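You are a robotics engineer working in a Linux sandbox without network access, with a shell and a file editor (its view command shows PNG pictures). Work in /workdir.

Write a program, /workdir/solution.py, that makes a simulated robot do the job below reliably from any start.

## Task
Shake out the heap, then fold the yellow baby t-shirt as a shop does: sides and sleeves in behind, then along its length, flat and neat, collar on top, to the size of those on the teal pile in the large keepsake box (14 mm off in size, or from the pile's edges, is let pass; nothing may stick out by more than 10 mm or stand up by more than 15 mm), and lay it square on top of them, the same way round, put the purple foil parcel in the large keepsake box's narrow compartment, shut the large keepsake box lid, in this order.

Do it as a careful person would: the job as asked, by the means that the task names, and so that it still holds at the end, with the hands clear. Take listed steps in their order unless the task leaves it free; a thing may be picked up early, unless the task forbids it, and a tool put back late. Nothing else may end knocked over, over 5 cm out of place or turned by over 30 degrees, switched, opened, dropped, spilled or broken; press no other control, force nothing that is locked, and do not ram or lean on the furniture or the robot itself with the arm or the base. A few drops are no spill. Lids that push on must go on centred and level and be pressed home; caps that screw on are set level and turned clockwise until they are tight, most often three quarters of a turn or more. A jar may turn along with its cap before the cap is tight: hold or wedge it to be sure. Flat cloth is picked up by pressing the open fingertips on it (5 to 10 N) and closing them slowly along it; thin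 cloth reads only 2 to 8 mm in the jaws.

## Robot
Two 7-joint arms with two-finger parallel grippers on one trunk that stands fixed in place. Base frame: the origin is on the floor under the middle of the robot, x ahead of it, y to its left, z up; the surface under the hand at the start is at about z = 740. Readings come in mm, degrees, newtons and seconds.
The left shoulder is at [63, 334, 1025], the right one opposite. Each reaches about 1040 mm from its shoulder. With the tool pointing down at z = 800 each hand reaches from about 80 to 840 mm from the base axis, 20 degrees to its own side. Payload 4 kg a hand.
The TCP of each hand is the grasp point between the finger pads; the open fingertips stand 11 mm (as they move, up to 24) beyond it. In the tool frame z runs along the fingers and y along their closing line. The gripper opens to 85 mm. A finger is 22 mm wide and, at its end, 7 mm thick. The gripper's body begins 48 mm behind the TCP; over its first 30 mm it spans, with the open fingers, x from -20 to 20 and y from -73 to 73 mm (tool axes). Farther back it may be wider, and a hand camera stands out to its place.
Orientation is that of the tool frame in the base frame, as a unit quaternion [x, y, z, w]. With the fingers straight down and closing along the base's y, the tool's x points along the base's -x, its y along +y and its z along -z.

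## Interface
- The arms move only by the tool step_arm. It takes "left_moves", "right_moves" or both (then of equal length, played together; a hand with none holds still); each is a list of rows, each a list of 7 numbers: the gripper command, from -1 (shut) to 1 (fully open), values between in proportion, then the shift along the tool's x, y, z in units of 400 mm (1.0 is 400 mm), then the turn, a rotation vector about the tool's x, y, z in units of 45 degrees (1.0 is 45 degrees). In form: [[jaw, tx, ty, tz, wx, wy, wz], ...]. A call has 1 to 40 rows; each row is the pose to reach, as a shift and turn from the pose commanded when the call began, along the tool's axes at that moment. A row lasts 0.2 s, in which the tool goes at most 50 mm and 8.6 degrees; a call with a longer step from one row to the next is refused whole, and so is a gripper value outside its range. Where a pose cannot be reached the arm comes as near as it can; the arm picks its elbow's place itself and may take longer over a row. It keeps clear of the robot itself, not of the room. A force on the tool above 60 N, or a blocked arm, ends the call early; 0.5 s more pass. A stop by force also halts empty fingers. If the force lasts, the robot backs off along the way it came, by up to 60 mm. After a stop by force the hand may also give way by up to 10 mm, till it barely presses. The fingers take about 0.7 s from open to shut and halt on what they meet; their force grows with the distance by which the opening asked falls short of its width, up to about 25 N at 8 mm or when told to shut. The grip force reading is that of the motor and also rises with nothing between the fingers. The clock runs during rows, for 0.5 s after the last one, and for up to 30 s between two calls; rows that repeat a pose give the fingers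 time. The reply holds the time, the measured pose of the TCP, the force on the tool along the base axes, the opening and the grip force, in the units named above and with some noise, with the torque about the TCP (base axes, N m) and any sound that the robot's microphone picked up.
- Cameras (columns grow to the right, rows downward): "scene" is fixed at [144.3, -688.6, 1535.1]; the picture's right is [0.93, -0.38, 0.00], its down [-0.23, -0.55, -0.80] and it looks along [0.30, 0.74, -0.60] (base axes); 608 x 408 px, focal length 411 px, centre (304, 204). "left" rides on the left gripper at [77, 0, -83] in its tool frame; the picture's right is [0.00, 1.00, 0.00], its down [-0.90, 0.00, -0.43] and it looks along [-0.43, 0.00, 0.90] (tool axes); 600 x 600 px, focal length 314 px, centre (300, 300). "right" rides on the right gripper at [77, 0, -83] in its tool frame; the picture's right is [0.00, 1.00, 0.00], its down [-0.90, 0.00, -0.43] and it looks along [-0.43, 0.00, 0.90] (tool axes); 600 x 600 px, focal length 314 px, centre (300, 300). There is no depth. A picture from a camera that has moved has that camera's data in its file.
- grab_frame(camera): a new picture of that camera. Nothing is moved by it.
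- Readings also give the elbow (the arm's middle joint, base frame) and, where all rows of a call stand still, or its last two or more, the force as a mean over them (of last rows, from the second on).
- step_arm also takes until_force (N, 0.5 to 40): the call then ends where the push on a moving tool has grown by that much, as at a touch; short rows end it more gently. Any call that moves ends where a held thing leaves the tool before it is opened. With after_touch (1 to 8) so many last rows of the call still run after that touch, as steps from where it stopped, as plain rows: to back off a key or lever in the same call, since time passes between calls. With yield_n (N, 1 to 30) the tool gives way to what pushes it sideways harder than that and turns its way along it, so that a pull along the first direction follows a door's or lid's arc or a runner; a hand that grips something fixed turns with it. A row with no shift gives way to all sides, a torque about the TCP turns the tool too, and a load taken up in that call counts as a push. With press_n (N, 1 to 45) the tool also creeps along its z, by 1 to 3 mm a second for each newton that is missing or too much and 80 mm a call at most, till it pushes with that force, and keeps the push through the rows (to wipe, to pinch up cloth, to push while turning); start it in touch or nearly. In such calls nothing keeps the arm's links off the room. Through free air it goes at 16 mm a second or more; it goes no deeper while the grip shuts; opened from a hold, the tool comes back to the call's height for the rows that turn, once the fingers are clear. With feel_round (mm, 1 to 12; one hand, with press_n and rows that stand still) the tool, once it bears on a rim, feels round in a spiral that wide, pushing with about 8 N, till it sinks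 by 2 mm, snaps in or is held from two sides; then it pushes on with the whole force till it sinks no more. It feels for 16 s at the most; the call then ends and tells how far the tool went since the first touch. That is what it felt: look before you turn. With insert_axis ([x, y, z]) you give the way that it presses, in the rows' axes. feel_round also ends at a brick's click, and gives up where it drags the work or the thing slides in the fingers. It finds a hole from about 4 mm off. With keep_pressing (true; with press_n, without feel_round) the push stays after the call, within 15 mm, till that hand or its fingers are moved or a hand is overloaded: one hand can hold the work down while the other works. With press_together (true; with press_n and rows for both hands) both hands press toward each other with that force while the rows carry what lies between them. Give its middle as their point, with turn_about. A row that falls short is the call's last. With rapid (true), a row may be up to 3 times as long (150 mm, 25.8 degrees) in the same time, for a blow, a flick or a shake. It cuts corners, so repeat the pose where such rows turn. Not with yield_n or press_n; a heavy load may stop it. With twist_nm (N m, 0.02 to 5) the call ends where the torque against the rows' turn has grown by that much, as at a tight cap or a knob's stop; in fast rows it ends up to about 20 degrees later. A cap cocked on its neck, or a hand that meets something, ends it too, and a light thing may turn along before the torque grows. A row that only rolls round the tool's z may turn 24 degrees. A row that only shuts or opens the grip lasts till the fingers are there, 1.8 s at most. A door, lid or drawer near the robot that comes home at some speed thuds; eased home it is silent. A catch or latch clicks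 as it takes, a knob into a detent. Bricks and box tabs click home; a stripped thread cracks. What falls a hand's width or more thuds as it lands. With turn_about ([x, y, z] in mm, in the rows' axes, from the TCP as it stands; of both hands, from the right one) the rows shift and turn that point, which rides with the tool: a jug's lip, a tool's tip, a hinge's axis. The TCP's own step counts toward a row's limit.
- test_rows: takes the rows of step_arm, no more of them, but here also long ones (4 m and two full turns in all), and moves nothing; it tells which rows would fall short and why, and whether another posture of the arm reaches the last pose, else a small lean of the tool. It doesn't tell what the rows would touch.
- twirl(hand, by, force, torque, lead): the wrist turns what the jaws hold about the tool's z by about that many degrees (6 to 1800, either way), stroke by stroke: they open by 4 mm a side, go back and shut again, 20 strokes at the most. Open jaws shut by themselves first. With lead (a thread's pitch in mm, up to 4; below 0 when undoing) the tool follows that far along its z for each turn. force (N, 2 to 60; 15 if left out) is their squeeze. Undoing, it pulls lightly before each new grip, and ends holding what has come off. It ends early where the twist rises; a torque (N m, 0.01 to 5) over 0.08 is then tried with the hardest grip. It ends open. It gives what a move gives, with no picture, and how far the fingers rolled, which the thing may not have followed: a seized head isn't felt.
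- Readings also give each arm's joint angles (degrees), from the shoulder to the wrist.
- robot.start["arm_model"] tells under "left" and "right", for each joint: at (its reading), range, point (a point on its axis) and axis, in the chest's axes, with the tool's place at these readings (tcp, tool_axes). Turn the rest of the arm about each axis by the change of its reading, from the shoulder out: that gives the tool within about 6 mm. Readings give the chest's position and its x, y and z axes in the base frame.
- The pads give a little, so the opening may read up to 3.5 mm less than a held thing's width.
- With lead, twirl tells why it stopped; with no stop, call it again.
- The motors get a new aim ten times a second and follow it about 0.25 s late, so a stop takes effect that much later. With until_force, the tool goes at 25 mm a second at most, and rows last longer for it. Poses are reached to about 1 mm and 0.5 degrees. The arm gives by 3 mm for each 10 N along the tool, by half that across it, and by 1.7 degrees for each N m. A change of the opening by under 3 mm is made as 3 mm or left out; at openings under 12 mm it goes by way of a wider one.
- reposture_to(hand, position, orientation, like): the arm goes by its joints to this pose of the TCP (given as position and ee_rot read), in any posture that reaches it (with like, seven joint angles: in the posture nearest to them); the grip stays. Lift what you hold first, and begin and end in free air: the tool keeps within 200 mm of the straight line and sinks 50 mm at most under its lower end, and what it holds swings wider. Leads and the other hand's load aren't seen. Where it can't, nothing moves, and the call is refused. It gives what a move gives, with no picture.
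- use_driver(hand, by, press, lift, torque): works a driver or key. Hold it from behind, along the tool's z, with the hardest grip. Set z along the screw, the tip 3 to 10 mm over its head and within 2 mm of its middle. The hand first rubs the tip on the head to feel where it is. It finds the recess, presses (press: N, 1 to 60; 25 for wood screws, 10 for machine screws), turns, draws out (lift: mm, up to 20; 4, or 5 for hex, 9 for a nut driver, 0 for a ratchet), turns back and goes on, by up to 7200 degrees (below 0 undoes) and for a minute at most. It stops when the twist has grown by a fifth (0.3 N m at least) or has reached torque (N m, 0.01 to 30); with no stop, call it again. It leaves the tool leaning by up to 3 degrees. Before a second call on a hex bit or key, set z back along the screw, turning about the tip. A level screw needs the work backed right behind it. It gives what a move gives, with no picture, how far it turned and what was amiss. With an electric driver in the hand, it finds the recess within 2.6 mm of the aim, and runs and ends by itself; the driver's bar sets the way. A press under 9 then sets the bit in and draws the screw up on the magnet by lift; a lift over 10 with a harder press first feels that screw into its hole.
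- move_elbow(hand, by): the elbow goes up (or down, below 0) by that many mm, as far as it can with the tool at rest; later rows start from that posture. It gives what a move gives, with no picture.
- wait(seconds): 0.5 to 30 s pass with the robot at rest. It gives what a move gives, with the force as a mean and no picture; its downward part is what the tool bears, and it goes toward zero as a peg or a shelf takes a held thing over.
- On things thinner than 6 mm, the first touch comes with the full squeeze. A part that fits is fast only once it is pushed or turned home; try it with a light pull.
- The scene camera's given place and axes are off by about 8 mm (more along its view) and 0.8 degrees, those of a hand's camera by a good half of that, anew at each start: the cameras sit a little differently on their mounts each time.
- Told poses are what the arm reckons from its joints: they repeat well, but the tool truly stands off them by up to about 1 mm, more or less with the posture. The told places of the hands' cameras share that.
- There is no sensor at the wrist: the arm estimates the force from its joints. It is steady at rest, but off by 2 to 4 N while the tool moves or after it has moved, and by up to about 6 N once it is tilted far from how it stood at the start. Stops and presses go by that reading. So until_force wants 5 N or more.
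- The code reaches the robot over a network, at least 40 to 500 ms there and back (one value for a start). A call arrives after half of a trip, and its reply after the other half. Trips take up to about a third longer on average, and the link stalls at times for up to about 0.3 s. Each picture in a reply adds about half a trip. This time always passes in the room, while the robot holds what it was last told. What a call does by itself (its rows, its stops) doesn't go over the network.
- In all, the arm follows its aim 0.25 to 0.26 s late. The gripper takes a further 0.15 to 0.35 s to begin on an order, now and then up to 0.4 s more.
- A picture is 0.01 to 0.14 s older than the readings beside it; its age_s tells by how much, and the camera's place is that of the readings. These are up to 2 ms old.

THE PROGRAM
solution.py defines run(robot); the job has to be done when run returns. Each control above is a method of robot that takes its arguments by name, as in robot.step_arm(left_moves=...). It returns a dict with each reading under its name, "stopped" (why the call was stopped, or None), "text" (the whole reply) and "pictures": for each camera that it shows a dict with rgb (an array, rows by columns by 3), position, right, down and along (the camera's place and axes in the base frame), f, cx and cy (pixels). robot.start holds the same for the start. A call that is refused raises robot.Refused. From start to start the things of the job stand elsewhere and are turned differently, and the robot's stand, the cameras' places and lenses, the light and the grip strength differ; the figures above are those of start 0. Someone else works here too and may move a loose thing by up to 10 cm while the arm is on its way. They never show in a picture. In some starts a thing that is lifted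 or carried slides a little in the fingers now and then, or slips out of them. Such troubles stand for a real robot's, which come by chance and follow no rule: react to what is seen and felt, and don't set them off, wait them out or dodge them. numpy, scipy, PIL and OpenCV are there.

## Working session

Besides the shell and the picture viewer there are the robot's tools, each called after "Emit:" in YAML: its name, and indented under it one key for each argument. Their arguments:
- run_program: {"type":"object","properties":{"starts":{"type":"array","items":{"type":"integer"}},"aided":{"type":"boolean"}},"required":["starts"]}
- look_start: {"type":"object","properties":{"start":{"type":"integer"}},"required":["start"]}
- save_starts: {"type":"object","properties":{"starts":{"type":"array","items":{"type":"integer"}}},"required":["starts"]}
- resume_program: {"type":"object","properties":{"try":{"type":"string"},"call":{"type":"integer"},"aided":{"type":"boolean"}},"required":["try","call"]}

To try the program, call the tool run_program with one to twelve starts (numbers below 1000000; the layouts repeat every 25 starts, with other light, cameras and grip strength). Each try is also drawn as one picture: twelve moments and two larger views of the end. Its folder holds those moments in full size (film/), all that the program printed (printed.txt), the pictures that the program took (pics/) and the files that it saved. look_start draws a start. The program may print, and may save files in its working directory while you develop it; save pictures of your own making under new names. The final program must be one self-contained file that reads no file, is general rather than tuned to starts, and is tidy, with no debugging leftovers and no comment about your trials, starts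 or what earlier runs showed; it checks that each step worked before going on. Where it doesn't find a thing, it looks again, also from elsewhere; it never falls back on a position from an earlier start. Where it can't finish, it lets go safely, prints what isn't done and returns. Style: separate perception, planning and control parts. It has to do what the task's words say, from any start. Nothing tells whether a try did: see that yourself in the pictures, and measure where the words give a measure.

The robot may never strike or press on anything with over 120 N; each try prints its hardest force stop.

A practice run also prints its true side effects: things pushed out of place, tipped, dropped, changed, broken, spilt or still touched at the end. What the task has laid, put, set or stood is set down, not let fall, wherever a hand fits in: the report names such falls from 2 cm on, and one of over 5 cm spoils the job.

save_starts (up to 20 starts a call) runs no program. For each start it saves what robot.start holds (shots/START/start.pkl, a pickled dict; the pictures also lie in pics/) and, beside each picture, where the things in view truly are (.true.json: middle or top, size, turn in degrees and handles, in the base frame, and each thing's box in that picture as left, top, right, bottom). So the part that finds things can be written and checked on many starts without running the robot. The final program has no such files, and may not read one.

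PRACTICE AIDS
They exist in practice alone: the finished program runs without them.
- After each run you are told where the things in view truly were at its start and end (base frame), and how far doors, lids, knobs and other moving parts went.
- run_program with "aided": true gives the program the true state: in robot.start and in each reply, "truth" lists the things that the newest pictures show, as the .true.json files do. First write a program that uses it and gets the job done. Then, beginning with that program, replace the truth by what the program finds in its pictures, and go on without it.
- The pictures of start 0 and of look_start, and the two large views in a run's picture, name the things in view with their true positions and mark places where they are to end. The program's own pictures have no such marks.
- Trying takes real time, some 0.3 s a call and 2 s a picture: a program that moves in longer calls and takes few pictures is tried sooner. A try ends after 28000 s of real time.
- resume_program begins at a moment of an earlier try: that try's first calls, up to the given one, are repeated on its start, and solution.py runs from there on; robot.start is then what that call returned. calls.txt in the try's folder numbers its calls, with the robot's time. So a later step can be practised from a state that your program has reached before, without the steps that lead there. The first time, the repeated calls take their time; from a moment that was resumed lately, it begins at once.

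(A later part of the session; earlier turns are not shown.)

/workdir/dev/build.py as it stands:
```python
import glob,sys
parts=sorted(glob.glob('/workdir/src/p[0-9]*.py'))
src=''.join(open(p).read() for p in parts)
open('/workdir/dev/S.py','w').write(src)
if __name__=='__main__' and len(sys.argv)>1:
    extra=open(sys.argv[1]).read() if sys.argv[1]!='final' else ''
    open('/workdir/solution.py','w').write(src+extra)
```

```bash
cd /workdir; cat src/p2_plan* src/p3_move*
```

```text
# ======================================================================================
# Planning
#
# A hand's pose is [x, y, z, roll, lean_x, lean_y]: the tip of the shut fingers, the compass
# angle of the camera's side (the jaws close across it), and the lean of the fingers from
# straight down, as a level vector in degrees.
# ======================================================================================

TIP = 24.                                   # from the TCP to the tip of the shut fingers
CAMERA = np.array([77., 0., -83. - TIP])    # from that tip, in the tool's axes
WIDE_OPEN = 85.
HOVER = 60.                                 # height from which a hand comes straight down
PARCEL_BITE = 18.
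LID_JAWS = 44.


def pose(point, roll, lean=0., toward=None):
    return np.r_[point, roll, lean * heading(roll if toward is None else toward)[:2]]


def shifted(hand_pose, by):
    return hand_pose + np.r_[by, 0., 0., 0.]


def withdrawn(hand_pose, distance):
    return shifted(hand_pose, -distance * tool_axes(hand_pose)[:, 2])


def turned(hand_pose, point, by, forward=np.zeros(3)):
    """A pose taken to another point, turned about the vertical and leant on by a level vector."""
    lean = length(hand_pose[4:]) * heading(bearing(hand_pose[4:]) + by) + forward
    return np.r_[point, hand_pose[3] + by, lean[:2]]


def pose_of(tip, axes, roll_near=0.):
    """The poses of a tool with these axes, their roll counted from near a given one."""
    camera, fingers = axes[..., 0], axes[..., 2]
    lean = np.degrees(np.arccos(np.clip(-fingers[..., 2:], -1., 1.))) * heading(bearing(fingers))[..., :2]
    unrolled = tool_axes(np.concatenate([tip, 0. * lean[..., :1], lean], -1))
    roll = np.degrees(np.arctan2(-np.sum(camera * unrolled[..., 1], -1), np.sum(camera * unrolled[..., 0], -1)))
    return np.concatenate([tip, roll_near + wrap(roll[..., None] - roll_near), lean], -1)


def tool_axes(poses):
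    """The tool's x, y and z as the columns of a matrix, for each pose."""
    flat = np.reshape(poses, (-1, 6))
    tilt = Rotation.from_rotvec(np.c_[flat[:, 5], -flat[:, 4], np.zeros(len(flat))], degrees=True)
    x = heading(flat[:, 3])
    upright = np.stack([x, np.cross(x, UP), np.broadcast_to(-UP, x.shape)], -1)
    return (tilt.as_matrix() @ upright).reshape(np.shape(poses)[:-1] + (3, 3))


def finger_reach(opening):
    """How far the fingertips stand beyond the TCP."""
    return TIP - 13. * (opening / WIDE_OPEN) ** 2.6


def row_count(a, b, pace=45., turn=8.4):
    """How many rows it takes from one pose to another."""
    lean = length(b[4:] - a[4:])
    return int(np.ceil(max(1., (length(b[:3] - a[:3]) + .42 * lean) / pace, (abs(b[3] - a[3]) + lean) / turn)))


class Arm:
    """One arm with its elbow up: where its links lie and how near its limits are."""

    def __init__(self, start, hand):
        model = start['arm_model'][hand]
        joints = np.array(model['point'], float)
        self.hand = hand
        self.shoulder = np.array(start['chest position']) + joints[1] @ np.array(start['chest axes'])
        self.upper, self.fore = length(joints[3] - joints[1]), length(joints[5] - joints[3])
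        self.hand_length = length(np.array(model['tcp']) - joints[5]) + TIP

    def links(self, poses, axes):
        wrist = poses[..., :3] - self.hand_length * axes[..., 2]
        span = length(wrist - self.shoulder)[..., None]
        along = (wrist - self.shoulder) / span
        out = np.minimum((self.upper ** 2 - self.fore ** 2 + span ** 2) / (2 * span), self.upper)
        rise = np.sqrt(np.maximum(self.upper ** 2 - out ** 2, 0.))
        return self.shoulder + out * along + rise * unit(UP - along * along[..., 2:]), wrist

    def margin(self, elbow, wrist, axes):
        """The distance from the nearest limit of reach or joint, in mm or their like."""
        span = length(wrist - self.shoulder)
        forearm = unit(wrist - elbow)
        bend = np.degrees(np.arccos(np.clip(np.sum(forearm * axes[..., 2], -1), -1., 1.)))
        hinge = np.cross(forearm, axes[..., 2])
        twist = np.degrees(np.arctan2(np.sum(hinge * axes[..., 0], -1), -np.sum(hinge * axes[..., 1], -1)))
        return np.min([self.upper + self.fore - 8. - span, span - 260., length(wrist[..., :2]) - 230., 3. * (117. - bend),
                       2. * (172. - abs(twist)) + 4. * np.maximum(25. - bend, 0.) ** 2], 0)

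    def spheres(self, poses, axes, elbow, wrist, opening):
        """Centres and radii of spheres that hold fingers (the first four), hand and arm."""
        w = opening / 2
        paired = [(0., w + 2., -13., 9.), (0., w + 6., -33., 11.), (0., w + 15., -56., 16.),
                  (0., .6 * w + 24., -88., 22.), (52., 24., -205., 24.)]
        hand = np.array([(x, s * y, z, r) for x, y, z, r in paired for s in (1, -1)] +
                        [(*CAMERA, 26.), (0., 0., -125., 42.)] + [(0., 0., z, 46.) for z in (-175., -228., -280.)])
        arm = [wrist + f * (elbow - wrist) for f in (0., .2, .4, .7, 1.)] + [(elbow + self.shoulder) / 2]
        centres = poses[..., None, :3] + hand[:, :3] @ np.swapaxes(axes, -1, -2)
        return np.concatenate([centres, np.stack(arm, -2)], -2), np.r_[hand[:, 3], np.full(len(arm), 47.)]

    def facing(self, hand_pose):
        """The compass angle from the shoulder to the wrist."""
        return bearing(self.links(hand_pose, tool_axes(hand_pose))[1] - self.shoulder)

    def unwound(self, hand_pose):
        """The same pose, with its roll counted from the middle of the last joint's range."""
        facing = self.facing(hand_pose)
        return np.r_[hand_pose[:3], facing + wrap(hand_pose[3] - facing), hand_pose[4:]]

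    def elbow_up_joints(self, hand_pose):
        """Roughly the joint angles of a pose that leans along the arm."""
        axes = tool_axes(hand_pose)
        elbow, wrist = self.links(hand_pose, axes)
        tilts = np.degrees(np.arccos([unit(elbow - self.shoulder)[2], unit(wrist - elbow)[2], axes[2, 2]]))
        sign, facing = -SIDE[self.hand], self.facing(hand_pose)
        return [sign * facing, tilts[0], 0., tilts[1] - tilts[0], 0., tilts[2] - tilts[1],
                sign * wrap(hand_pose[3] - facing)]


class Room:
    """What the arms must keep clear of: the table and some blocks."""

    def __init__(self, table, box=None, parcel=None, hollow=False, lid=True):
        self.table, self.blocks = table, []
        if box is not None and hollow:
            a, b, t = *BOX_HALF, BOX_WALL / 2
            for s in (1, -1):
                self.add(box, (s * (a - t), 0.), (t, b), BOX_HEIGHT)
                self.add(box, (0., s * (b - t)), (a, t), BOX_HEIGHT)
            self.add(box, (0., DIVIDER_OFFSET), (a, 2.), DIVIDER_HEIGHT)
        elif box is not None:
            self.add(box, (0., 0.), BOX_HALF, BOX_HEIGHT + (0. if lid else LID_THICKNESS))
        if box is not None and lid:
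            middle = lid_point(box, LID_LENGTH / 2 + 4., 0., above=30.)
            axes = unit(np.array([lid_point(box, 1., 0.), lid_point(box, 0., 1.), lid_point(box, 0., 0., above=1.)])
                        - lid_point(box, 0., 0.))
            self.blocks.append((middle, axes, np.array([LID_LENGTH / 2 + 6., BOX_HALF[1], 30.])))
        if parcel is not None:
            self.add(parcel, (0., 0.), PARCEL_SIZE[:2] / 2, PARCEL_SIZE[2])

    def add(self, frame, middle, half, height):
        self.blocks.append((frame.at(*middle, height / 2), frame.axes, np.r_[half, height / 2]))

    def distance(self, points):
        nearest = np.full(points.shape[:-1], 500.)
        for middle, axes, half in self.blocks:
            out = abs((points - middle) @ axes.T) - half
            nearest = np.minimum(nearest, length(np.maximum(out, 0.)) + np.minimum(out.max(-1), 0.))
        return nearest

    def clearance(self, centres, radii):
        over_table = (centres[..., 4:, 2] - radii[4:]).min(-1) - self.table + 10.
        return np.minimum((self.distance(centres) - radii).min(-1), over_table)


class Planner:
    """Chooses hand poses and paths that are within reach and clear of the room and each other."""
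    WANTED = 22.

    def __init__(self, start, room):
        self.arms = {hand: Arm(start, hand) for hand in HANDS}
        self.room = room

    def body(self, hand, poses, opening):
        """An arm's leeway from its limits and from the room, and its spheres."""
        arm, axes = self.arms[hand], tool_axes(poses)
        elbow, wrist = arm.links(poses, axes)
        centres, radii = arm.spheres(poses, axes, elbow, wrist, opening)
        return arm.margin(elbow, wrist, axes), self.room.clearance(centres, radii), (centres, radii)

    @staticmethod
    def gap(one, other):
        (a, ra), (b, rb) = one, other
        squares = (a * a).sum(-1)[..., :, None] + (b * b).sum(-1)[..., None, :] - 2 * a @ np.swapaxes(b, -1, -2)
        return (np.sqrt(np.maximum(squares, 0.)) - ra[:, None] - rb).min((-1, -2))

    def trouble(self, leeway):
        return (np.maximum(self.WANTED - leeway, 0.) / 7.) ** 2

    def choose(self, options, opening):
        """The cheapest option for each hand.

        options: hand -> (poses, costs), where each option is a run of poses that must all be
        feasible.  Returns hand -> run, and the cost.
        """
        best = {}
        for hand, (runs, costs) in options.items():
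            reach, clear, (centres, radii) = self.body(hand, runs, opening)
            costs = costs + (self.trouble(reach) + self.trouble(clear)).max(1)
            keep = np.argsort(costs)[:45]
            best[hand] = runs[keep], costs[keep], centres[keep], radii
        if len(best) == 1:
            (hand, (runs, costs, _, _)), = best.items()
            return {hand: runs[0]}, costs[0]
        (left, left_costs, a, ra), (right, right_costs, b, rb) = best['left'], best['right']
        total = left_costs[:, None] + right_costs + self.trouble(self.gap((a[:, None], ra), (b[None], rb))).max(-1)
        i, j = np.unravel_index(total.argmin(), total.shape)
        return {'left': left[i], 'right': right[j]}, total[i, j]

    def grip_options(self, hand, points, rolls, play=40., lean_most=50.):
        """Poses over the points, near one of the rolls, leaning only about the jaws' closing line."""
        runs, costs = [], []
        for (rank, roll), off, lean in product(enumerate(rolls), np.arange(-play, play + 1., 10.),
                                               np.arange(-lean_most, lean_most + 1., 5.)):
            first = self.arms[hand].unwound(pose(points[0], roll + off, lean))
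            runs.append([np.r_[p, first[3:]] for p in points])
            costs.append(.3 * rank + (off / 24.) ** 2 + (lean / 22.) ** 2)
        return np.array(runs), np.array(costs)

    def viewpoint(self, hand, target, distance, sight=-UP, roll=None):
        """A pose whose camera sees the target from that far off, as nearly along `sight` as may be."""
        grid = np.array(list(product(np.arange(-90., 91., 15.), *[np.arange(-40., 41., 8.)] * 2)))
        poses = np.c_[np.zeros((len(grid), 3)), grid]
        poses[:, 3] += bearing(target - self.arms[hand].shoulder) if roll is None else roll
        axes = tool_axes(poses)
        rays = axes @ np.array([-np.sin(np.radians(8.)), 0., np.cos(np.radians(8.))])
        poses[:, :3] = target - distance * rays - axes @ CAMERA
        off = np.degrees(np.arccos(np.clip(rays @ unit(sight), -1., 1.)))
        costs = (off / 8.) ** 2 + (grid[:, 0] / (70. if roll is None else 20.)) ** 2
        return self.arms[hand].unwound(self.choose({hand: (poses[:, None], costs)}, WIDE_OPEN)[0][hand][0])

    def ease(self, ways, slack, openings, lowest=-np.inf):
        """Bend both hands' ways, each entry by about its slack at the most, till they run free.

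        ways, slack: arrays (hand, waypoint, 6).  Returns the new ways and by how much they still
        fall short of being free.
        """
        steps = [max(row_count(way[k], way[k + 1], 40., 10.) for way in ways) for k in range(ways.shape[1] - 1)]
        marks = np.concatenate([k + np.arange(n) / n for k, n in enumerate(steps)] + [[len(steps)]])
        blend = np.maximum(1. - abs(marks[:, None] - np.arange(ways.shape[1])), 0.)
        free = slack > 0

        def bent(x):
            trial = np.repeat(ways[None], len(x), 0)
            trial[:, free] += x * slack[free]
            return trial

        def leeways(x):
            poses = blend @ bent(x)
            bodies = [self.body(hand, poses[:, i], openings[hand]) for i, hand in enumerate(HANDS)]
            return np.stack([*bodies[0][:2], *bodies[1][:2], self.gap(bodies[0][2], bodies[1][2]),
                             poses[..., 2].min(1) - lowest + self.WANTED], -1)

        def residuals(x):
            short = np.maximum(self.WANTED - leeways(x), 0.).reshape(len(x), -1)
            return np.c_[x, short / 6.]

        def slopes(x):
            values = residuals(x + np.vstack([np.zeros(len(x)), .02 * np.eye(len(x))]))
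            return (values[1:] - values[0]).T / .02

        x = np.zeros(free.sum())
        leeway = leeways(x[None])[0]
        ends = np.minimum(leeway[0], leeway[-1])
        if len(x) and np.any(leeway < self.WANTED - 5.):
            x = least_squares(lambda x: residuals(x[None])[0], x, slopes, bounds=(-2.5, 2.5), max_nfev=14, ftol=.02).x
            leeway = leeways(x[None])[0]
        return bent(x[None])[0], (np.minimum(ends - 1., 10.) - leeway).max()

    def route(self, now, goals, openings):
        """Free ways for empty hands from where they are to their goals."""
        a = np.array([now[hand] for hand in HANDS])
        b = np.array([goals.get(hand, now[hand]) for hand in HANDS])
        moves = np.array([[hand in goals] for hand in HANDS])
        lowest = min(self.room.table + 50., a[:, 2].min(), b[:, 2].min())
        best = self.ease(np.stack([a, b], 1), np.zeros((2, 2, 6)), openings, lowest)
        for lift, back in ((50., 0.), (170., 60.), (330., 0.), (200., 200.), (330., 200.)):
            if best[1] <= 0.:
                break
            vias = np.stack([a + f * (b - a) for f in (.1, .5, .9)], 1)
            vias[..., 2] = np.maximum(vias[..., 2], self.room.table + 60. + lift)
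            vias[..., 0] = np.minimum(vias[..., 0], np.maximum(vias[..., 0] - back, 300.))
            vias = np.where(moves[..., None], vias, a[:, None])
            slack = np.zeros((2, 5, 6))
            slack[:, 1:4] = moves[..., None] * np.array([70., 70., 70., 25., 18., 18.])
            trial = self.ease(np.concatenate([a[:, None], vias, b[:, None]], 1), slack, openings, lowest)
            best = min(best, trial, key=lambda t: t[1])
        return best


def plan_lane(planner, near, box, parcel):
    """The place to fold at: a frame on the table's near edge, between box and parcel."""
    room = Room(planner.room.table, box, parcel)
    shirt = [(u, s * v) for s in (1, -1) for u, v in ((50., 110.), (130., 205.), (200., 180.), (300., 190.), (400., 135.))]
    start = box.at(0., BOX_HALF[1])[1]

    def cost(lane):
        spare = room.distance(lane.at(*np.transpose(shirt), 20.))
        hem = {hand: planner.grip_options(hand, [lane.at(395., SIDE[hand] * 62.)], [lane.yaw + 90., lane.yaw - 90.])
               for hand in HANDS}
        return np.sum((np.maximum(55. - spare, 0.) / 16.) ** 2) + (lane.yaw / 8.) ** 2 + .5 * planner.choose(hem, 40.)[1]

    return min((Frame(np.array([near, start + y, room.table]), yaw)
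                for y, yaw in product(np.arange(190., 331., 20.), (-8., 0., 8.))), key=cost)


def flip_arc(start, end, drop):
    """The way of a pinched edge that is turned over from one pose to another."""
    span = length((end - start)[:2])
    return [shifted(start + f * (end - start), (rise * span + f * f * drop) * UP)
            for f, rise in ((.08, .2), (.3, .39), (.55, .43), (.85, .23), (1., 0.))]


def plan_transfer(planner, hand, source, target):
    """Poses of a hand that grips the parcel across its width at two places, and their cost."""
    runs, costs = [], []
    for first, second, lean in product((0., 180.), (0., 180.), np.arange(-40., 41., 5.)):
        tip = PARCEL_SIZE[2] - PARCEL_BITE + 7. * abs(np.sin(np.radians(lean)))
        runs.append([planner.arms[hand].unwound(pose(frame.at(0., 0., tip + above), frame.yaw + flip, lean))
                     for frame, flip, above in ((source, first, HOVER), (target, second, HOVER))])
        costs.append((lean / 18.) ** 2 + abs(runs[-1][1][3] - runs[-1][0][3]) / 180.)
    chosen, cost = planner.choose({hand: (np.array(runs), np.array(costs))}, 50.)
    return shifted(chosen[hand], -HOVER * UP), cost


def plan_lid(planner, box):
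    """A hand and its way round the lid's arc, with its jaws loosely round a free corner."""
    angles, progress = np.linspace(LID_OPEN, 5.6, 12), np.linspace(0., 1., 12)[:, None]
    hinge = lid_point(box, 0., 0.)
    out, above = lid_point(box, 1., 0., angles) - hinge, lid_point(box, 0., 0., angles, 1.) - hinge
    runs, costs = [], []
    for side, camera, first, last, skew in product((1, -1), (1, -1), (10., 35., 60., 85.), (5., 25., 45., 65.), (0., 15., 30.)):
        slant, tilt = np.radians(first + progress * (last - first)), np.radians(skew) * (1. - progress)
        inward = -np.cos(slant) * side * box.axes[1] - np.sin(slant) * out
        fingers = np.cos(tilt) * inward + np.sin(tilt) * above
        closing = camera * (np.cos(tilt) * above - np.sin(tilt) * inward)
        tips = lid_point(box, LID_LENGTH - 18., side * (BOX_HALF[1] - 18.), angles, LID_THICKNESS / 2 + 9. * np.tan(tilt[:, 0]))
        run = pose_of(tips, np.stack([np.cross(closing, fingers), closing, fingers], -1))
        run[:, 3] = np.unwrap(run[:, 3], period=360.)
        runs.append([withdrawn(run[0], 75.), *run, withdrawn(run[-1], 55.)])
        costs.append(abs(last - first) / 60. + (skew / 20.) ** 2)
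    plans = [planner.choose({hand: (np.array(runs), np.array(costs))}, LID_JAWS) for hand in HANDS]
    (hand, run), = min(plans, key=lambda plan: plan[1])[0].items()
    return hand, run + (planner.arms[hand].unwound(run[0]) - run[0])


# ======================================================================================
# Control
# ======================================================================================

class Hands:
    """Drives the arms along poses and keeps track of what they were last told."""

    def __init__(self, robot, planner):
        self.robot, self.planner, self.reading = robot, planner, robot.start
        self.pose = {hand: self.measured(hand) for hand in HANDS}
        self.opening = {hand: min(self.width(hand), WIDE_OPEN) for hand in HANDS}
        self.mount = {hand: np.zeros(6) for hand in HANDS}

    def width(self, hand):
        return self.reading[hand + '_gripper_width']

    def holds_cloth(self, hand):
        return self.width(hand) > .9

    def measured(self, hand):
        axes = Rotation.from_quat(self.reading[hand + '_ee_rot']).as_matrix()
        tip = np.array(self.reading[hand + '_position']) + TIP * axes[:, 2]
        facing = self.planner.arms[hand].facing(pose_of(tip, axes))
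        return pose_of(tip, axes, facing - SIDE[hand] * self.reading[hand + '_joint angles'][6])

    def look(self, hand):
        return Picture(self.robot.grab_frame(camera=hand)['pictures'][hand], self.mount[hand])

    def play(self, tracks, **options):
        """Run rows of (pose, opening); returns whether a wanted touch ended them."""
        count = max(map(len, tracks.values()))
        tracks = {hand: rows + rows[-1:] * (count - len(rows)) for hand, rows in tracks.items()}
        for first in range(0, count, 40):
            batch = {hand: rows[first:first + 40] for hand, rows in tracks.items()}
            moves = {hand + '_moves': [self.row(hand, *row) for row in rows] for hand, rows in batch.items()}
            try:
                self.reading = self.robot.step_arm(**moves, **options)
            except self.robot.Refused as refusal:
                raise Setback(f'a move was refused: {refusal}') from refusal
            for hand, rows in batch.items():
                self.pose[hand], self.opening[hand] = rows[-1]
            astray = max(length(self.measured(hand)[:3] - self.pose[hand][:3]) for hand in batch) > 15.
            if self.reading['stopped'] or astray:
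                self.pose.update({hand: self.measured(hand) for hand in batch})
                if 'until_force' in options and self.reading['stopped']:
                    return True
                raise Setback(f"a move ended early: {self.reading['stopped'] or 'out of reach'}")
        return False

    def row(self, hand, goal, opening):
        here, there = tool_axes(self.pose[hand]), tool_axes(goal)
        shift = (goal[:3] - TIP * there[:, 2] - self.pose[hand][:3] + TIP * here[:, 2]) @ here
        turn = Rotation.from_matrix(here.T @ there).as_rotvec(degrees=True)
        return np.r_[np.clip(2 * opening / WIDE_OPEN - 1., -1., 1.), shift / 400., turn / 45.].tolist()

    def tracks(self, ways, pace=45., opening=None):
        """Rows through the hands' waypoints, which they pass together."""
        ways = {hand: [self.pose[hand], *way] for hand, way in ways.items()}
        tracks = {hand: [] for hand in ways}
        for k in range(min(map(len, ways.values())) - 1):
            count = max(row_count(way[k], way[k + 1], pace) for way in ways.values())
            for hand, way in ways.items():
                width = self.opening[hand] if opening is None else opening
                tracks[hand] += [(way[k] + (way[k + 1] - way[k]) * (i + 1) / count, width) for i in range(count)]
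        return tracks

    def follow(self, ways, pace=45., opening=None, **options):
        return self.play(self.tracks(ways, pace, opening), **options)

    def carry(self, ways, slack=(0., 0., 0., 0., 14., 14.), pace=40.):
        """Follow waypoints, bent by their slack as far as reach and clearance need it."""
        count = len(next(iter(ways.values())))
        given = np.array([[self.pose[hand], *ways.get(hand, [self.pose[hand]] * count)] for hand in HANDS])
        slacks = np.zeros_like(given)
        slacks[[hand in ways for hand in HANDS], 1:] = slack
        eased, short = self.planner.ease(given, slacks, self.opening)
        if short > 16.:
            raise Setback('there is no free way for the hands')
        self.follow({hand: eased[i, 1:] for i, hand in enumerate(HANDS) if hand in ways}, pace)

    def travel(self, goals, opening=None):
        """Go to the goals by a free way."""
        goals = {hand: self.planner.arms[hand].unwound(goal) for hand, goal in goals.items()}
        widths = {hand: self.opening[hand] if opening is None or hand not in goals else opening for hand in HANDS}
        ways, short = self.planner.route(self.pose, goals, widths)
        if short > 12.:
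            raise Setback('there is no free way for the hands')
        self.follow({hand: ways[i, 1:] for i, hand in enumerate(HANDS) if hand in goals}, 48., opening)

    def reposture(self, hand, goal):
        arm = self.planner.arms[hand]
        goal = arm.unwound(goal)
        axes = tool_axes(goal)
        try:
            self.reading = self.robot.reposture_to(
                hand=hand, position=(goal[:3] - TIP * axes[:, 2]).tolist(),
                orientation=Rotation.from_matrix(axes).as_quat().tolist(),
                like=[float(q) for q in arm.elbow_up_joints(goal)])
        except self.robot.Refused as refusal:
            raise Setback(f'a change of posture was refused: {refusal}') from refusal
        self.pose[hand] = self.measured(hand) if self.reading['stopped'] else goal

    def set_jaws(self, hands, opening):
        self.play({hand: [(self.pose[hand], opening)] for hand in hands})

    def wait(self, seconds):
        self.reading = self.robot.wait(seconds=seconds)

    def touch_down(self, hand, depth, force=6.):
        """Lower a hand till it touches something; returns its tip's height, or None."""
        touched = self.follow({hand: [shifted(self.pose[hand], -depth * UP)]}, 3., until_force=force)
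        return self.measured(hand)[2] if touched else None

    def pinch(self, goals, opening=40., press=3.5):
        """From just above the goals, press the open fingertips on the cloth and shut them along it."""
        def low(goal, width, above=0.):
            corner = 11. * np.sin(np.radians(length(goal[4:])))
            return shifted(goal, tool_axes(goal)[:, 2] * (TIP - finger_reach(width)) + (corner - press + above) * UP)

        tracks = self.tracks({hand: [low(goal, opening, 26.)] for hand, goal in goals.items()}, 40., opening)
        for hand, goal in goals.items():
            tracks[hand] += [(low(goal, opening, above), opening) for above in (14., 7., 3., 0., 0.)]
            tracks[hand] += [(low(goal, width), width) for width in (.68 * opening, 14., 0., 0.)]
        self.play(tracks)
        return all(self.holds_cloth(hand) for hand in goals)

    def shake(self, direction):
        """Flap what both hands hold."""
        swing = [-100., 0., -100., 0., -100., 0., -50., -50.]
        self.play({hand: [(shifted(self.pose[hand], d * direction), 0.) for d in swing] for hand in HANDS}, rapid=True)

    def release(self, hands, opening, onward=np.zeros(3), rise=60.):
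        """Open the jaws and draw them off the cloth, first a little along it."""
        tracks = {}
        for hand in hands:
            here = self.pose[hand]
            way = [0 * UP, .6 * onward + 3. * UP, onward + rise / 2 * UP, onward + rise * UP]
            tracks[hand] = [(shifted(here, by), opening) for by in way]
        self.play(tracks)
```

```bash
cd /workdir; cat src/p4_job*; cat dev/tail.py; cat dev/mk.sh; cat dev/v.py
```

```text
# ======================================================================================
# The job
# ======================================================================================

STATIONS = ((400., 365., 490., 0.), (450., 365., 410., 80.), (450., 250., 410., -80.),
            (430., 600., 450., 40.), (580., 400., 470., 0.), (400., 170., 500., -20.))
FOLD = dict(hem_in=9., hem_sum=156., sleeve_in=17., sleeve_sum=162., half=365., press=3.5)


class Job:
    def __init__(self, robot):
        self.table = NOMINAL_TABLE
        self.planner = Planner(robot.start, Room(self.table))
        self.hands = Hands(robot, self.planner)
        self.bounds = self.box = self.pile = self.parcel = self.shirt = self.lane = None

    # ---- looking -----------------------------------------------------------------------

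    def furnish(self, parcel=True, **box_state):
        self.planner.room = Room(self.table, self.box, self.parcel if parcel else None, **box_state)

    def parked(self, hand, beside):
        y = SIDE[hand] * np.clip(SIDE[hand] * beside[1] + 360., 230., 650.)
        return self.planner.arms[hand].unwound(pose((340., y, self.table + 430.), SIDE[hand] * 20.))

    def nearer_hand(self, point):
        return 'left' if point[1] > 0 else 'right'

    def inspect(self, hand, target, distance, sight=-UP, roll=None):
        self.hands.travel({hand: self.planner.viewpoint(hand, target, distance, sight, roll),
                           OTHER[hand]: self.parked(OTHER[hand], target)}, WIDE_OPEN)
        return self.hands.look(hand)

    def overviews(self):
        """Pictures of the whole table, more of them each time they are asked for."""
        views = {hand: [] for hand in HANDS}
        for count, (x, y, height, roll) in enumerate(STATIONS, 1):
            goals = {hand: pose((x, SIDE[hand] * y, self.table + height), SIDE[hand] * roll, 11., 0.) for hand in HANDS}
            self.hands.travel(goals, WIDE_OPEN)
            for hand in HANDS:
                views[hand].append(self.hands.look(hand))
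            if count >= 3:
                yield views

    def on_table(self, point):
        near, far, right, left = self.bounds
        return near - 20. < point[0] < far and right < point[1] < left

    def parcel_in(self, pictures):
        found = (find_parcel(p, self.table, lambda at: self.on_table(at) and not inside_box(self.box, at))
                 for p in pictures)
        return next((parcel for parcel in found if parcel is not None), None)

    def survey(self):
        """Find the table, box, shirt and parcel, and learn how the cameras sit."""
        x, y, height, roll = STATIONS[0]
        for hand in HANDS:
            self.hands.reposture(hand, pose((x, SIDE[hand] * y, self.table + height), roll, 11.))
        for views in self.overviews():
            pictures = views['left'] + views['right']
            self.bounds, self.box = find_table(pictures, self.table), locate_box(pictures, self.table)
            if self.bounds and self.box:
                self.parcel, self.shirt = self.parcel_in(pictures), locate_shirt(pictures, self.table, self.bounds, self.box)
                if self.parcel and self.shirt is not None:
                    break
        else:
            raise Setback('the box, the shirt and the parcel were not all found')
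        self.furnish()
        self.lane = plan_lane(self.planner, self.bounds[0], self.box, self.parcel)
        for hand, target, roll in (('right', self.shirt, None), ('right', self.shirt, 60.),
                                   ('left', self.parcel.origin, None), ('left', self.lane.at(250., 0.), 0.)):
            views[hand].append(self.inspect(hand, target, 310., roll=roll))
        self.feel_table()
        for hand in HANDS:
            self.hands.mount[hand] = calibrate_mount([p.raw for p in views[hand]], self.table)
        self.parcel = self.parcel_in([Picture(p.raw, self.hands.mount['left']) for p in views['left'][::-1]]) or self.parcel
        self.measure_box()
        self.lane = plan_lane(self.planner, self.bounds[0], self.box, self.parcel)

    def feel_table(self):
        hand, spot = 'left', self.lane.at(200., 0., 25.)
        self.hands.travel({hand: pose(spot + 30. * UP, self.lane.yaw)}, 0.)
        above = self.hands.pose[hand]
        self.hands.follow({hand: [shifted(above, -35. * UP)]})
        height = self.hands.touch_down(hand, 40.)
        self.hands.follow({hand: [above]})
        if height is None:
            raise Setback('the table was not felt')
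        self.table = height

    def box_view(self, distance=400.):
        return self.inspect('right', self.box.at(-10., 0., BOX_HEIGHT), distance, roll=self.box.yaw)

    def measure_box(self):
        """Place box and pile exactly, wherever they stand by now."""
        for distance in (400., 460., 360., 500.):
            picture = self.box_view(distance)
            rough = locate_box([picture], self.table)
            box = rough and refine_box(picture, rough)
            pile = box and find_pile(picture, box)
            self.box = box or rough or self.box
            self.furnish()
            if pile and length(box.origin - picture.place * [1, 1, 0] - self.table * UP) < 160.:
                self.pile = pile
                return
        raise Setback('the box and its pile could not be measured')

    def shirt_outline(self):
        """The shirt's outline, wherever it lies."""
        for _ in range(4):
            in_lane = length(self.shirt - self.lane.at(230., 0.)) < 170.
            if in_lane:
                pictures = [self.inspect('left', self.lane.at(235., 0.), 520., roll=self.lane.yaw)]
            else:
                hand = self.nearer_hand(self.shirt - self.box.origin)
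                pictures = [self.inspect(hand, self.shirt, 350., sight) for sight in (-UP, .35 * heading(60.) - UP)]
            found = locate_shirt(pictures, self.table, self.bounds, self.box)
            if found is None:
                found = next((at for views in self.overviews() if (at := locate_shirt(
                    views['left'] + views['right'], self.table, self.bounds, self.box)) is not None), None)
                if found is None:
                    break
                self.shirt = found
                continue
            footprint = Footprint(pictures, found, self.bounds, self.box)
            if footprint.cut_off:
                pictures.append(self.inspect('left' if in_lane else hand, footprint.middle - 40. * heading(0.), 570.))
                footprint = Footprint(pictures, found, self.bounds, self.box)
            self.shirt = footprint.middle
            return footprint
        raise Setback('the shirt was not found')

    # ---- shaking out -------------------------------------------------------------------

    def take_cloth(self, options, opening, press=None):
        """Pinch the cloth with the hands that have options; returns their runs of poses."""
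        grips, _ = self.planner.choose(options, opening)
        goals = {hand: shifted(run[0], HOVER * UP) for hand, run in grips.items()}
        for hand, run in grips.items():
            goals.setdefault(OTHER[hand], self.parked(OTHER[hand], run[0]))
        self.hands.travel(goals, opening)
        for deeper in (0., 1.5):
            if self.hands.pinch({hand: run[0] for hand, run in grips.items()}, opening, FOLD['press'] + deeper):
                return grips
            self.hands.release(grips, opening, rise=40.)
        raise Setback('the cloth slipped from the pinch')

    def hang_by(self, cuff, inward):
        """Lift the shirt by a cuff with the right hand and hang it where the left can get at it."""
        options = self.planner.grip_options('right', [cuff + 10. * heading(inward)], [inward - 18., inward + 162.], 10., 40.)
        grip = self.take_cloth({'right': options}, 40.)['right'][0]
        hang = np.array([self.bounds[0] + 135., np.clip(self.lane.origin[1] - 50., -60., 150.), self.table + 510.])
        if hang[1] < self.box.at(0., BOX_HALF[1])[1] + 80.:
            hang[0] = min(hang[0], self.box.at(-30., BOX_HALF[1])[0])
        way = [shifted(grip, (-20., 0., 160.))]
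        for v, height, roll, lean, toward in ((-BOX_HALF[1] - 130., 470., grip[3], 30., 0.), (0., 540., 60., 55., 40.)):
            point = self.box.at(-40., v, height)
            if grip[1] - 60. < point[1] < hang[1] - 80.:
                way.append(pose(point, roll, lean, toward))
        way.append(pose(hang, 90., 55., 75.))
        self.hands.carry({'right': way, 'left': [self.parked('left', hang)] * len(way)}, (15., 15., 15., 15., 12., 12.), 45.)
        if not self.hands.holds_cloth('right'):
            raise Setback('the shirt slipped from the hand')

    def catch_other_cuff(self):
        """With the left hand, take the low end of the hanging shirt that is likeliest to be a cuff."""
        grip = self.hands.pose['right'][:3]
        for _ in range(3):
            pictures = []
            for dx in (110., 0., -110.):
                self.hands.travel({'left': pose(grip + (dx, 235., -335.), -90., 90.)}, WIDE_OPEN)
                pictures.append(self.hands.look('left'))
            tips = hanging_tips(pictures, grip)
            if not tips:
                continue
            goal = pose(max(tips, key=lambda tip: tip[0] + tip[1]) + (0., -20., 26.), -90., 90.)
            self.hands.follow({'left': [withdrawn(goal, 100.), goal]}, 30., 60.)
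            self.hands.set_jaws(['left'], 0.)
            if self.hands.holds_cloth('left'):
                return
            self.hands.follow({'left': [withdrawn(goal, 120.)]}, 30., 60.)
        raise Setback('the hanging shirt was not caught')

    def shake_and_lay(self, held, lifts, lays):
        """Raise the shirt between both hands, shake it and draw it flat onto the lane, away from the robot."""
        half = length(self.hands.pose['left'][:3] - self.hands.pose['right'][:3]) / 2

        def ways(steps):
            return {hand: [np.r_[self.lane.at(u, SIDE[hand] * half, height), held[hand][3:]] for u, height in steps]
                    for hand in HANDS}

        self.hands.carry(ways(lifts), (0., 0., 0., 12., 14., 14.))
        self.hands.shake(heading(self.lane.yaw))
        self.hands.carry(ways(lays), (0., 0., 0., 12., 14., 14.))
        self.shirt = self.lane.at(230., 0.)
        self.hands.release(HANDS, 38., 12. * heading(self.lane.yaw))

    def lay_by_cuffs(self, cuff, inward):
        self.hang_by(cuff, inward)
        self.catch_other_cuff()
        held = {hand: pose(UP, self.lane.yaw - SIDE[hand] * 90., 18.) for hand in HANDS}
        self.shake_and_lay(held, [(145., 410.)], [(10., 360.), (30., 290.), (270., 50.), (320., 25.), (330., 10.)])

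    def lay_by_hem(self, hem, width):
        corners = sorted(hem.at(9., np.array([1., -1.]) * (width / 2 - 16.)), key=lambda p: -self.lane.local(p)[1])
        across = bearing(corners[0] - corners[1])
        options = {hand: self.planner.grip_options(hand, [corner], [across + 180. * (hand == 'left'), across + 180. * (hand == 'right')])
                   for hand, corner in zip(HANDS, corners)}
        grips = self.take_cloth(options, 38.)
        held = {hand: turned(run[0], UP, wrap(self.lane.yaw + 90. - across)) for hand, run in grips.items()}
        self.shake_and_lay(held, [(np.mean(self.lane.local(corners)[:, 0]) / 2 + 80., 160.), (145., 390.)],
                           [(15., 380.), (35., 310.), (315., 50.), (380., 20.), (395., 6.)])

    def spread_shirt(self):
        """Shake the shirt out till it lies flat on its face with the collar toward the robot."""
        for attempt in range(10):
            footprint = self.shirt_outline()
            hem, width = find_hem(footprint) or (None, None)
            face_up = footprint.print_area > 60
            hem_away = hem is not None and abs(wrap(hem.yaw - self.lane.yaw)) > 90.
            try:
                if hem is None:
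                    cuff = heap_cuffs(footprint)[0]
                    self.lay_by_cuffs(cuff, bearing(footprint.middle - cuff))
                elif hem_away and face_up:
                    cuff = hem.at(*extreme(footprint, hem, .3, -1.))
                    self.lay_by_cuffs(cuff, bearing(footprint.middle - cuff))
                elif hem_away and (flat := FlatShirt(footprint, hem)).misfit < 14. + attempt and flat.length > 330.:
                    return flat
                else:
                    self.lay_by_hem(hem, width)
            except Setback as setback:
                self.recover(setback)
        raise Setback('the shirt could not be spread flat')

    # ---- folding -----------------------------------------------------------------------

    def turn_over(self, frame, start, end, opening=32.):
        """One hand pinches an edge at (u, v) and turns it over to another place."""
        points = [frame.at(*start), frame.at(*end)]
        options = {hand: self.planner.grip_options(hand, points, [frame.yaw, frame.yaw + 180.], 10.) for hand in HANDS}
        hand = min(HANDS, key=lambda h: self.planner.choose({h: options[h]}, opening)[1] + (h == 'right'))
        a, b = self.take_cloth({hand: options[hand]}, opening)[hand]
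        self.hands.follow({hand: flip_arc(a, b, 7.)}, 25.)
        self.hands.release([hand], 26., 18. * unit((b - a)[:3]))

    def fold_side(self, frame, side, footprint):
        u, v = extreme(footprint, frame, 1., side)
        v -= side * FOLD['hem_in']
        self.turn_over(frame, (u - 17., v), (u - 17., side * FOLD['hem_sum'] - v))
        u, v = extreme(self.shirt_outline(), frame, 0., side, (30., 200.))
        v -= side * FOLD['sleeve_in']
        self.turn_over(frame, (u + 12., v), (u + 12., side * FOLD['sleeve_sum'] - v))

    def pair_options(self, frame, places):
        """Grips for both hands side by side, at (u, half their distance), closing along u."""
        return {hand: self.planner.grip_options(hand, [frame.at(u, SIDE[hand] * v) for u, v in places],
                                                [frame.yaw - SIDE[hand] * 90., frame.yaw + SIDE[hand] * 90.])
                for hand in HANDS}

    def fold_in_half(self, frame, footprint):
        u = np.mean([extreme(footprint, frame, 1., .3 * side)[0] for side in (1, -1)]) - 11.
        grips = self.take_cloth(self.pair_options(frame, [(u, 62.), (FOLD['half'] - u + 18., 62.)]), 34.)
        self.hands.follow({hand: flip_arc(*run, 10.) for hand, run in grips.items()}, 32.)
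        self.hands.release(HANDS, 26., -18. * heading(frame.yaw))

    def fold_shirt(self, flat):
        frame, footprint = flat.frame, flat.footprint
        for side in (-1, 1):
            self.fold_side(frame, side, footprint)
            footprint = self.shirt_outline()
        frame = strip_frame(footprint, frame)
        self.fold_in_half(frame, footprint)
        return frame

    def lay_on_pile(self, frame):
        """Lift the folded shirt by its fold and draw it onto the pile, so that its front comes up."""
        self.measure_box()
        footprint = self.shirt_outline()
        fold = extreme(footprint, frame, 1., 0.)[0]
        frame = Frame(frame.at(0., 0., 3.), frame.yaw)
        grips = self.take_cloth(self.pair_options(frame, [(fold - 12., 62.)]), 44.)
        ways = {}
        for hand, (grip,) in grips.items():
            ways[hand] = [shifted(grip, frame.axes.T @ (u, 0., height)) for u, height in ((-16., 50.), (-80., 170.), (-80., 280.))]
            ways[hand] += [turned(grip, self.pile.at(u, SIDE[hand] * 62., height), wrap(self.pile.yaw - frame.yaw),
                                  lean * heading(self.pile.yaw))
                           for u, height, lean in ((20., 240., 20.), (75., 190., 25.), (65., 160., 25.), (-10., 100., 20.),
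                                                   (-60., 45., 20.), (-68., 20., 20.))]
        self.furnish(hollow=True)
        self.hands.carry(ways, (0., 0., 0., 8., 12., 12.), 32.)
        self.hands.release(HANDS, 30., -8. * heading(self.pile.yaw), 90.)
        self.furnish()
        self.box_view()

    def stack_shirt(self):
        self.lay_on_pile(self.fold_shirt(self.spread_shirt()))

    # ---- parcel and lid ----------------------------------------------------------------

    def slot(self):
        return Frame(self.box.at(0., SLOT_OFFSET + 1.5, SLOT_FLOOR), self.box.yaw)

    def measure_parcel(self):
        """Look at the parcel closely, wherever it lies by now."""
        for distance in (300., 480.):
            seen = self.parcel_in([self.inspect(self.nearer_hand(self.parcel.origin + (0., 100., 0.)), self.parcel.origin, distance)])
            if seen:
                return seen
        seen = next(filter(None, (self.parcel_in(views['left'] + views['right']) for views in self.overviews())), None)
        if seen is None:
            raise Setback('the parcel was not found')
        return seen

    def move_parcel(self, hand, pick, place):
        self.furnish(parcel=False)
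        self.hands.travel({hand: shifted(pick, HOVER * UP), OTHER[hand]: self.parked(OTHER[hand], pick)}, 75.)
        self.hands.look(hand)
        self.hands.follow({hand: [pick]}, 20.)
        self.hands.set_jaws([hand], 0.)
        if abs(self.hands.width(hand) - PARCEL_SIZE[1]) > 6.:
            raise Setback('the parcel was missed')
        self.hands.follow({hand: [shifted(pick, 130. * UP)]}, 30.)
        self.hands.travel({hand: shifted(place, 80. * UP), OTHER[hand]: self.parked(OTHER[hand], place)})
        self.hands.look(hand)
        self.hands.follow({hand: [shifted(place, 46. * UP)]}, 20.)
        height = self.hands.touch_down(hand, 56.)
        self.hands.set_jaws([hand], PARCEL_SIZE[1] + 6.)
        self.hands.follow({hand: [shifted(place, 80. * UP)]}, 15.)

    def stow_parcel(self):
        for attempt in range(6):
            self.parcel = self.measure_parcel()
            self.furnish(parcel=False)
            relay = Frame(self.lane.at(190., -60.), self.lane.yaw)
            plans = [(*plan_transfer(self.planner, hand, self.parcel, target), hand, target is relay)
                     for hand in HANDS for target in (self.slot(), relay)]
            (pick, place), _, hand, relayed = min(plans, key=lambda plan: plan[1] + 5. * plan[3])
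            self.move_parcel(hand, pick, place)
            if relayed:
                self.parcel = relay
                self.furnish()
                continue
            self.parcel = None
            self.box_view()
            return
        raise Setback('the parcel could not be put in')

    def shut_lid(self):
        self.planner.room = Room(self.table)
        hand, way = plan_lid(self.planner, self.box)
        self.furnish()
        self.hands.travel({hand: way[0], OTHER[hand]: self.parked(OTHER[hand], self.box.origin + (0., SIDE[OTHER[hand]] * 100., 0.))}, 60.)
        self.hands.follow({hand: way[1:2]}, 20.)
        self.hands.set_jaws([hand], LID_JAWS)
        self.hands.follow({hand: way[2:-2]}, 22.)
        self.hands.follow({hand: way[-2:]}, 10.)
        self.furnish(lid=False)
        self.box_view()

    # ---- setbacks ----------------------------------------------------------------------

    def recover(self, setback):
        raise setback


def run(robot):
    job = Job(robot)
    steps = [('looking over the table', job.survey), ('folding the shirt onto the pile', job.stack_shirt),
             ('putting the parcel in', job.stow_parcel), ('shutting the lid', job.shut_lid)]
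    for done, (_, step) in enumerate(steps):
        try:
            step()
        except Setback as setback:
            print(f"Stopped, as {setback}. Not done: {'; '.join(name for name, _ in steps[done:])}.")
            return


# ---------------------------------------------------------------- dev only
import os, re, sys, time, pickle, traceback
np.set_printoptions(precision=1, suppress=True, linewidth=250)
START = int(re.search(r'start(\d+)', os.getcwd()).group(1))
REC = []
def log(*a):
    with open('log.txt', 'a') as f: f.write(' '.join(str(x) for x in a) + '\n')
def where():
    f = sys._getframe(); names = []
    while f:
        if isinstance(f.f_locals.get('self'), Job) and f.f_code.co_name[0] != '<': names.append(f.f_code.co_name)
        f = f.f_back
    return names
class Proxy:
    def __init__(s, r): s.r = r; s.start = r.start; s.Refused = r.Refused; s.n = 0; s.t0 = time.time(); s.job = None; s.t = 0
    def __getattr__(s, name):
        def call(**k):
            s.n += 1; w = where()
            try: r = getattr(s.r, name)(**k)
            except s.Refused as e:
                log(s.n, 'REFUSED', name, w, e); s.n -= 1; raise
            head = '%d [%.0f|%.0f] %s' % (s.n, r.get('t', s.t), time.time() - s.t0, '<'.join(w[:3])); J = s.job
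            if name == 'grab_frame':
                T = {t['name']: t for t in r.get('truth', [])}; c = k['camera']
                import copy
                REC.append(dict(n=s.n, cam=c, where=w, truth=T, mount=J.hands.mount[c].copy(),
                                state={a: (lambda v: (v.origin, v.yaw) if isinstance(v, Frame) else v)(getattr(J, a)) for a in ('table', 'bounds', 'box', 'pile', 'parcel', 'shirt', 'lane')},
                                pose=dict(J.hands.pose)))
                pickle.dump(REC, open('rec.pkl', 'wb')); log(head, 'PIC', c)
            else:
                s.t = r['t']; out = []
                for h in HANDS:
                    if h + '_moves' in k or k.get('hand') == h or name == 'wait':
                        R = Rotation.from_quat(r[h + '_ee_rot']).as_matrix(); x = pose_of(np.array(r[h + '_position']) + TIP * R[:, 2], R)
                        e = np.array(r[h + '_elbow']) - J.planner.arms[h].links(x, R)[0]
                        out.append('%s%s F%s w%.1f el%.0f q%s' % (h[0], x, np.array(r[h + '_ft_force']), r[h + '_gripper_width'], length(e), np.array(r[h + '_joint angles']).round().astype(int)))
                notes = [l for l in r['text'].split('\n') if re.search('reach|sound|short|left the|heard|clear of', l)]
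                log(head, name[:4], len(k.get('left_moves', k.get('right_moves', []))), *out, 'STOP ' + str(r['stopped']) if r['stopped'] else '', *['!! ' + l for l in notes])
            return r
        return call
def run(robot):
    P = Proxy(robot); job = P.job = Job(P)
    for step in variant(job):
        try: getattr(job, step)()
        except Exception as e:
            log('FAILED', step, traceback.format_exc()); print('FAILED', step, repr(e)[:100])
            if step == 'survey': return
            try:
                job.hands.set_jaws(HANDS, 60.); job.hands.follow({h: [shifted(job.hands.pose[h], 60 * UP)] for h in HANDS}); job.furnish()
            except Exception: pass
#!/bin/bash
# usage: mk.sh variantfile
cd /workdir/dev && cat tail.py $1 > /tmp/tail_all.py && python3 build.py /tmp/tail_all.py && python3 -m py_compile /workdir/solution.py && echo built
def variant(job): return ['survey', 'stack_shirt', 'stow_parcel', 'shut_lid']
```

```bash
cd /workdir/dev; cat t21.py; cat rr.py; cat ed.py; cat show.py mont.py | head -60; ls /workdir; ls /workdir/runs 2>/dev/null | head
```

```text
from rr import *
ims=[];labs=[]
for n in starts(11):
    R=Run(n); rs=R.sel('catch_other_cuff')[:3]
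    if not rs: continue
    P=[R.pic(r) for r in rs]; g=rs[0]['pose']['right'][:3]; t=rs[-1]['truth'].get(SH) or rs[1]['truth'].get(SH)
    tips=hanging_tips(P,g); oc=np.array(t['own_corners'])-g
    print(n,g,'tips',[(x-g).round() for x in tips],'truth sleeve',oc[3].round(),'hems',oc[0].round(),oc[1].round())
    if 0:
        for p in P:
            im=p.raw['rgb'][...,::-1].copy(); m=shirt_mask(p); im[m&~morph(m,cv2.MORPH_ERODE,1)]=(255,0,0)
            for k,c in enumerate(t['own_corners']): cv2.circle(im,tuple(p.project(c).astype(int)),4,(0,0,255) if k==3 else (0,255,0),1)
            ims.append(im[:400]); labs.append(n)
import sys,glob,pickle,numpy as np,cv2,os
sys.path.insert(0,'/workdir/dev')
import build
from S import *
from geo import loadpic
from mont import montage
from show import topview
np.set_printoptions(precision=1,suppress=True,linewidth=220)
SH='yellow baby t-shirt'
class Run:
    def __init__(s,n):
        s.n=n; s.dir=sorted(glob.glob(f'/workdir/runs/*_start{n}'))[-1]; s.rec=pickle.load(open(s.dir+'/rec.pkl','rb'))
        fs=sorted((f for f in glob.glob(s.dir+'/pics/*.png') if '/000_' not in f),key=lambda f:int(os.path.basename(f).split('_')[0]))
        for r,f in zip(s.rec,fs): r['file']=f
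    def file(s,r): return r['file']
    def pic(s,r): return Picture(loadpic(s.file(r)),r['mount'])
    def sel(s,*names): return [r for r in s.rec if all(n in r['where'] for n in names)]
    def st(s,r,k):
        v=r['state'][k]; return Frame(*v) if k in('box','pile','parcel','lane') and v is not None else v
    def fp(s,r):
        p=s.pic(r); a=(s.st(r,'bounds'),s.st(r,'box')); m=locate_shirt([p],s.st(r,'table'),*a); return Footprint([p],m,*a)
def starts(k): return sorted(int(d.split('start')[1]) for d in glob.glob(f'/workdir/runs/{k:03d}_start*'))
class Ed:
    def __init__(s,k):
        import glob; s.f=glob.glob(f'/workdir/src/p{k}_*.py')[0]; s.t=open(s.f).read()
    def rep(s,a,b):
        assert s.t.count(a)==1,(s.t.count(a),a[:70]); s.t=s.t.replace(a,b); return s
    def fn(s,name,new):
        """replace a def/class (any indent) by new text"""
        import re
        m=re.search(r'^( *)(def|class) '+name+r'\b',s.t,re.M); ind=m[1]
        e=re.search(r'\n\n+(?= {0,%d}\S)'%len(ind),s.t[m.start():]); end=m.start()+e.start() if e else len(s.t)-1
        new=new.strip('\n')
        if not new: s.t=s.t[:m.start()]+s.t[m.start()+e.end():] if e else s.t[:m.start()].rstrip()+'\n'
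        else: s.t=s.t[:m.start()]+new+s.t[end:]
        return s
    def save(s): open(s.f,'w').write(s.t)
import numpy as np,cv2
from S import *
def topview(pic,centre,half=150,res=.75):
    c=Chart(Frame(np.array(centre,float),0.),half,half,res)
    im=pic.sample(pic.rgb,c.points).clip(0,255).astype(np.uint8)[...,::-1].transpose(1,0,2)[::-1,::-1].copy()
    n=im.shape[0]
    def px(p): return (int(round(n-1-(p[1]-centre[1]+half)/res)),int(round(n-1-(p[0]-centre[0]+half)/res)))
    return im,px
import cv2,numpy as np,sys
def montage(files,cols,out,scale=1.0,labels=None):
    ims=[]
    for i,f in enumerate(files):
        im=cv2.imread(f) if isinstance(f,str) else f
        im=cv2.resize(im,None,fx=scale,fy=scale,interpolation=cv2.INTER_AREA if scale<1 else cv2.INTER_CUBIC)
        lab=labels[i] if labels else (f if isinstance(f,str) else str(i))
        cv2.putText(im,str(lab)[-40:],(3,14),cv2.FONT_HERSHEY_SIMPLEX,0.45,(0,0,255),1)
        ims.append(im)
    h=max(i.shape[0] for i in ims); w=max(i.shape[1] for i in ims)
    rows=(len(ims)+cols-1)//cols
    M=np.zeros((rows*h,cols*w,3),np.uint8)
    for i,im in enumerate(ims):
        M[i//cols*h:i//cols*h+im.shape[0],i%cols*w:i%cols*w+im.shape[1]]=im
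    cv2.imwrite(out,M)
if __name__=='__main__':
    montage(sys.argv[4:],int(sys.argv[2]),sys.argv[1],float(sys.argv[3]))
__pycache__
dev
pics
runs
shots
solution.py
src
start0
view
003_start0
004_start17
004_start22
004_start4
004_start6
005_start104
005_start129
005_start154
005_start179
005_start204
```

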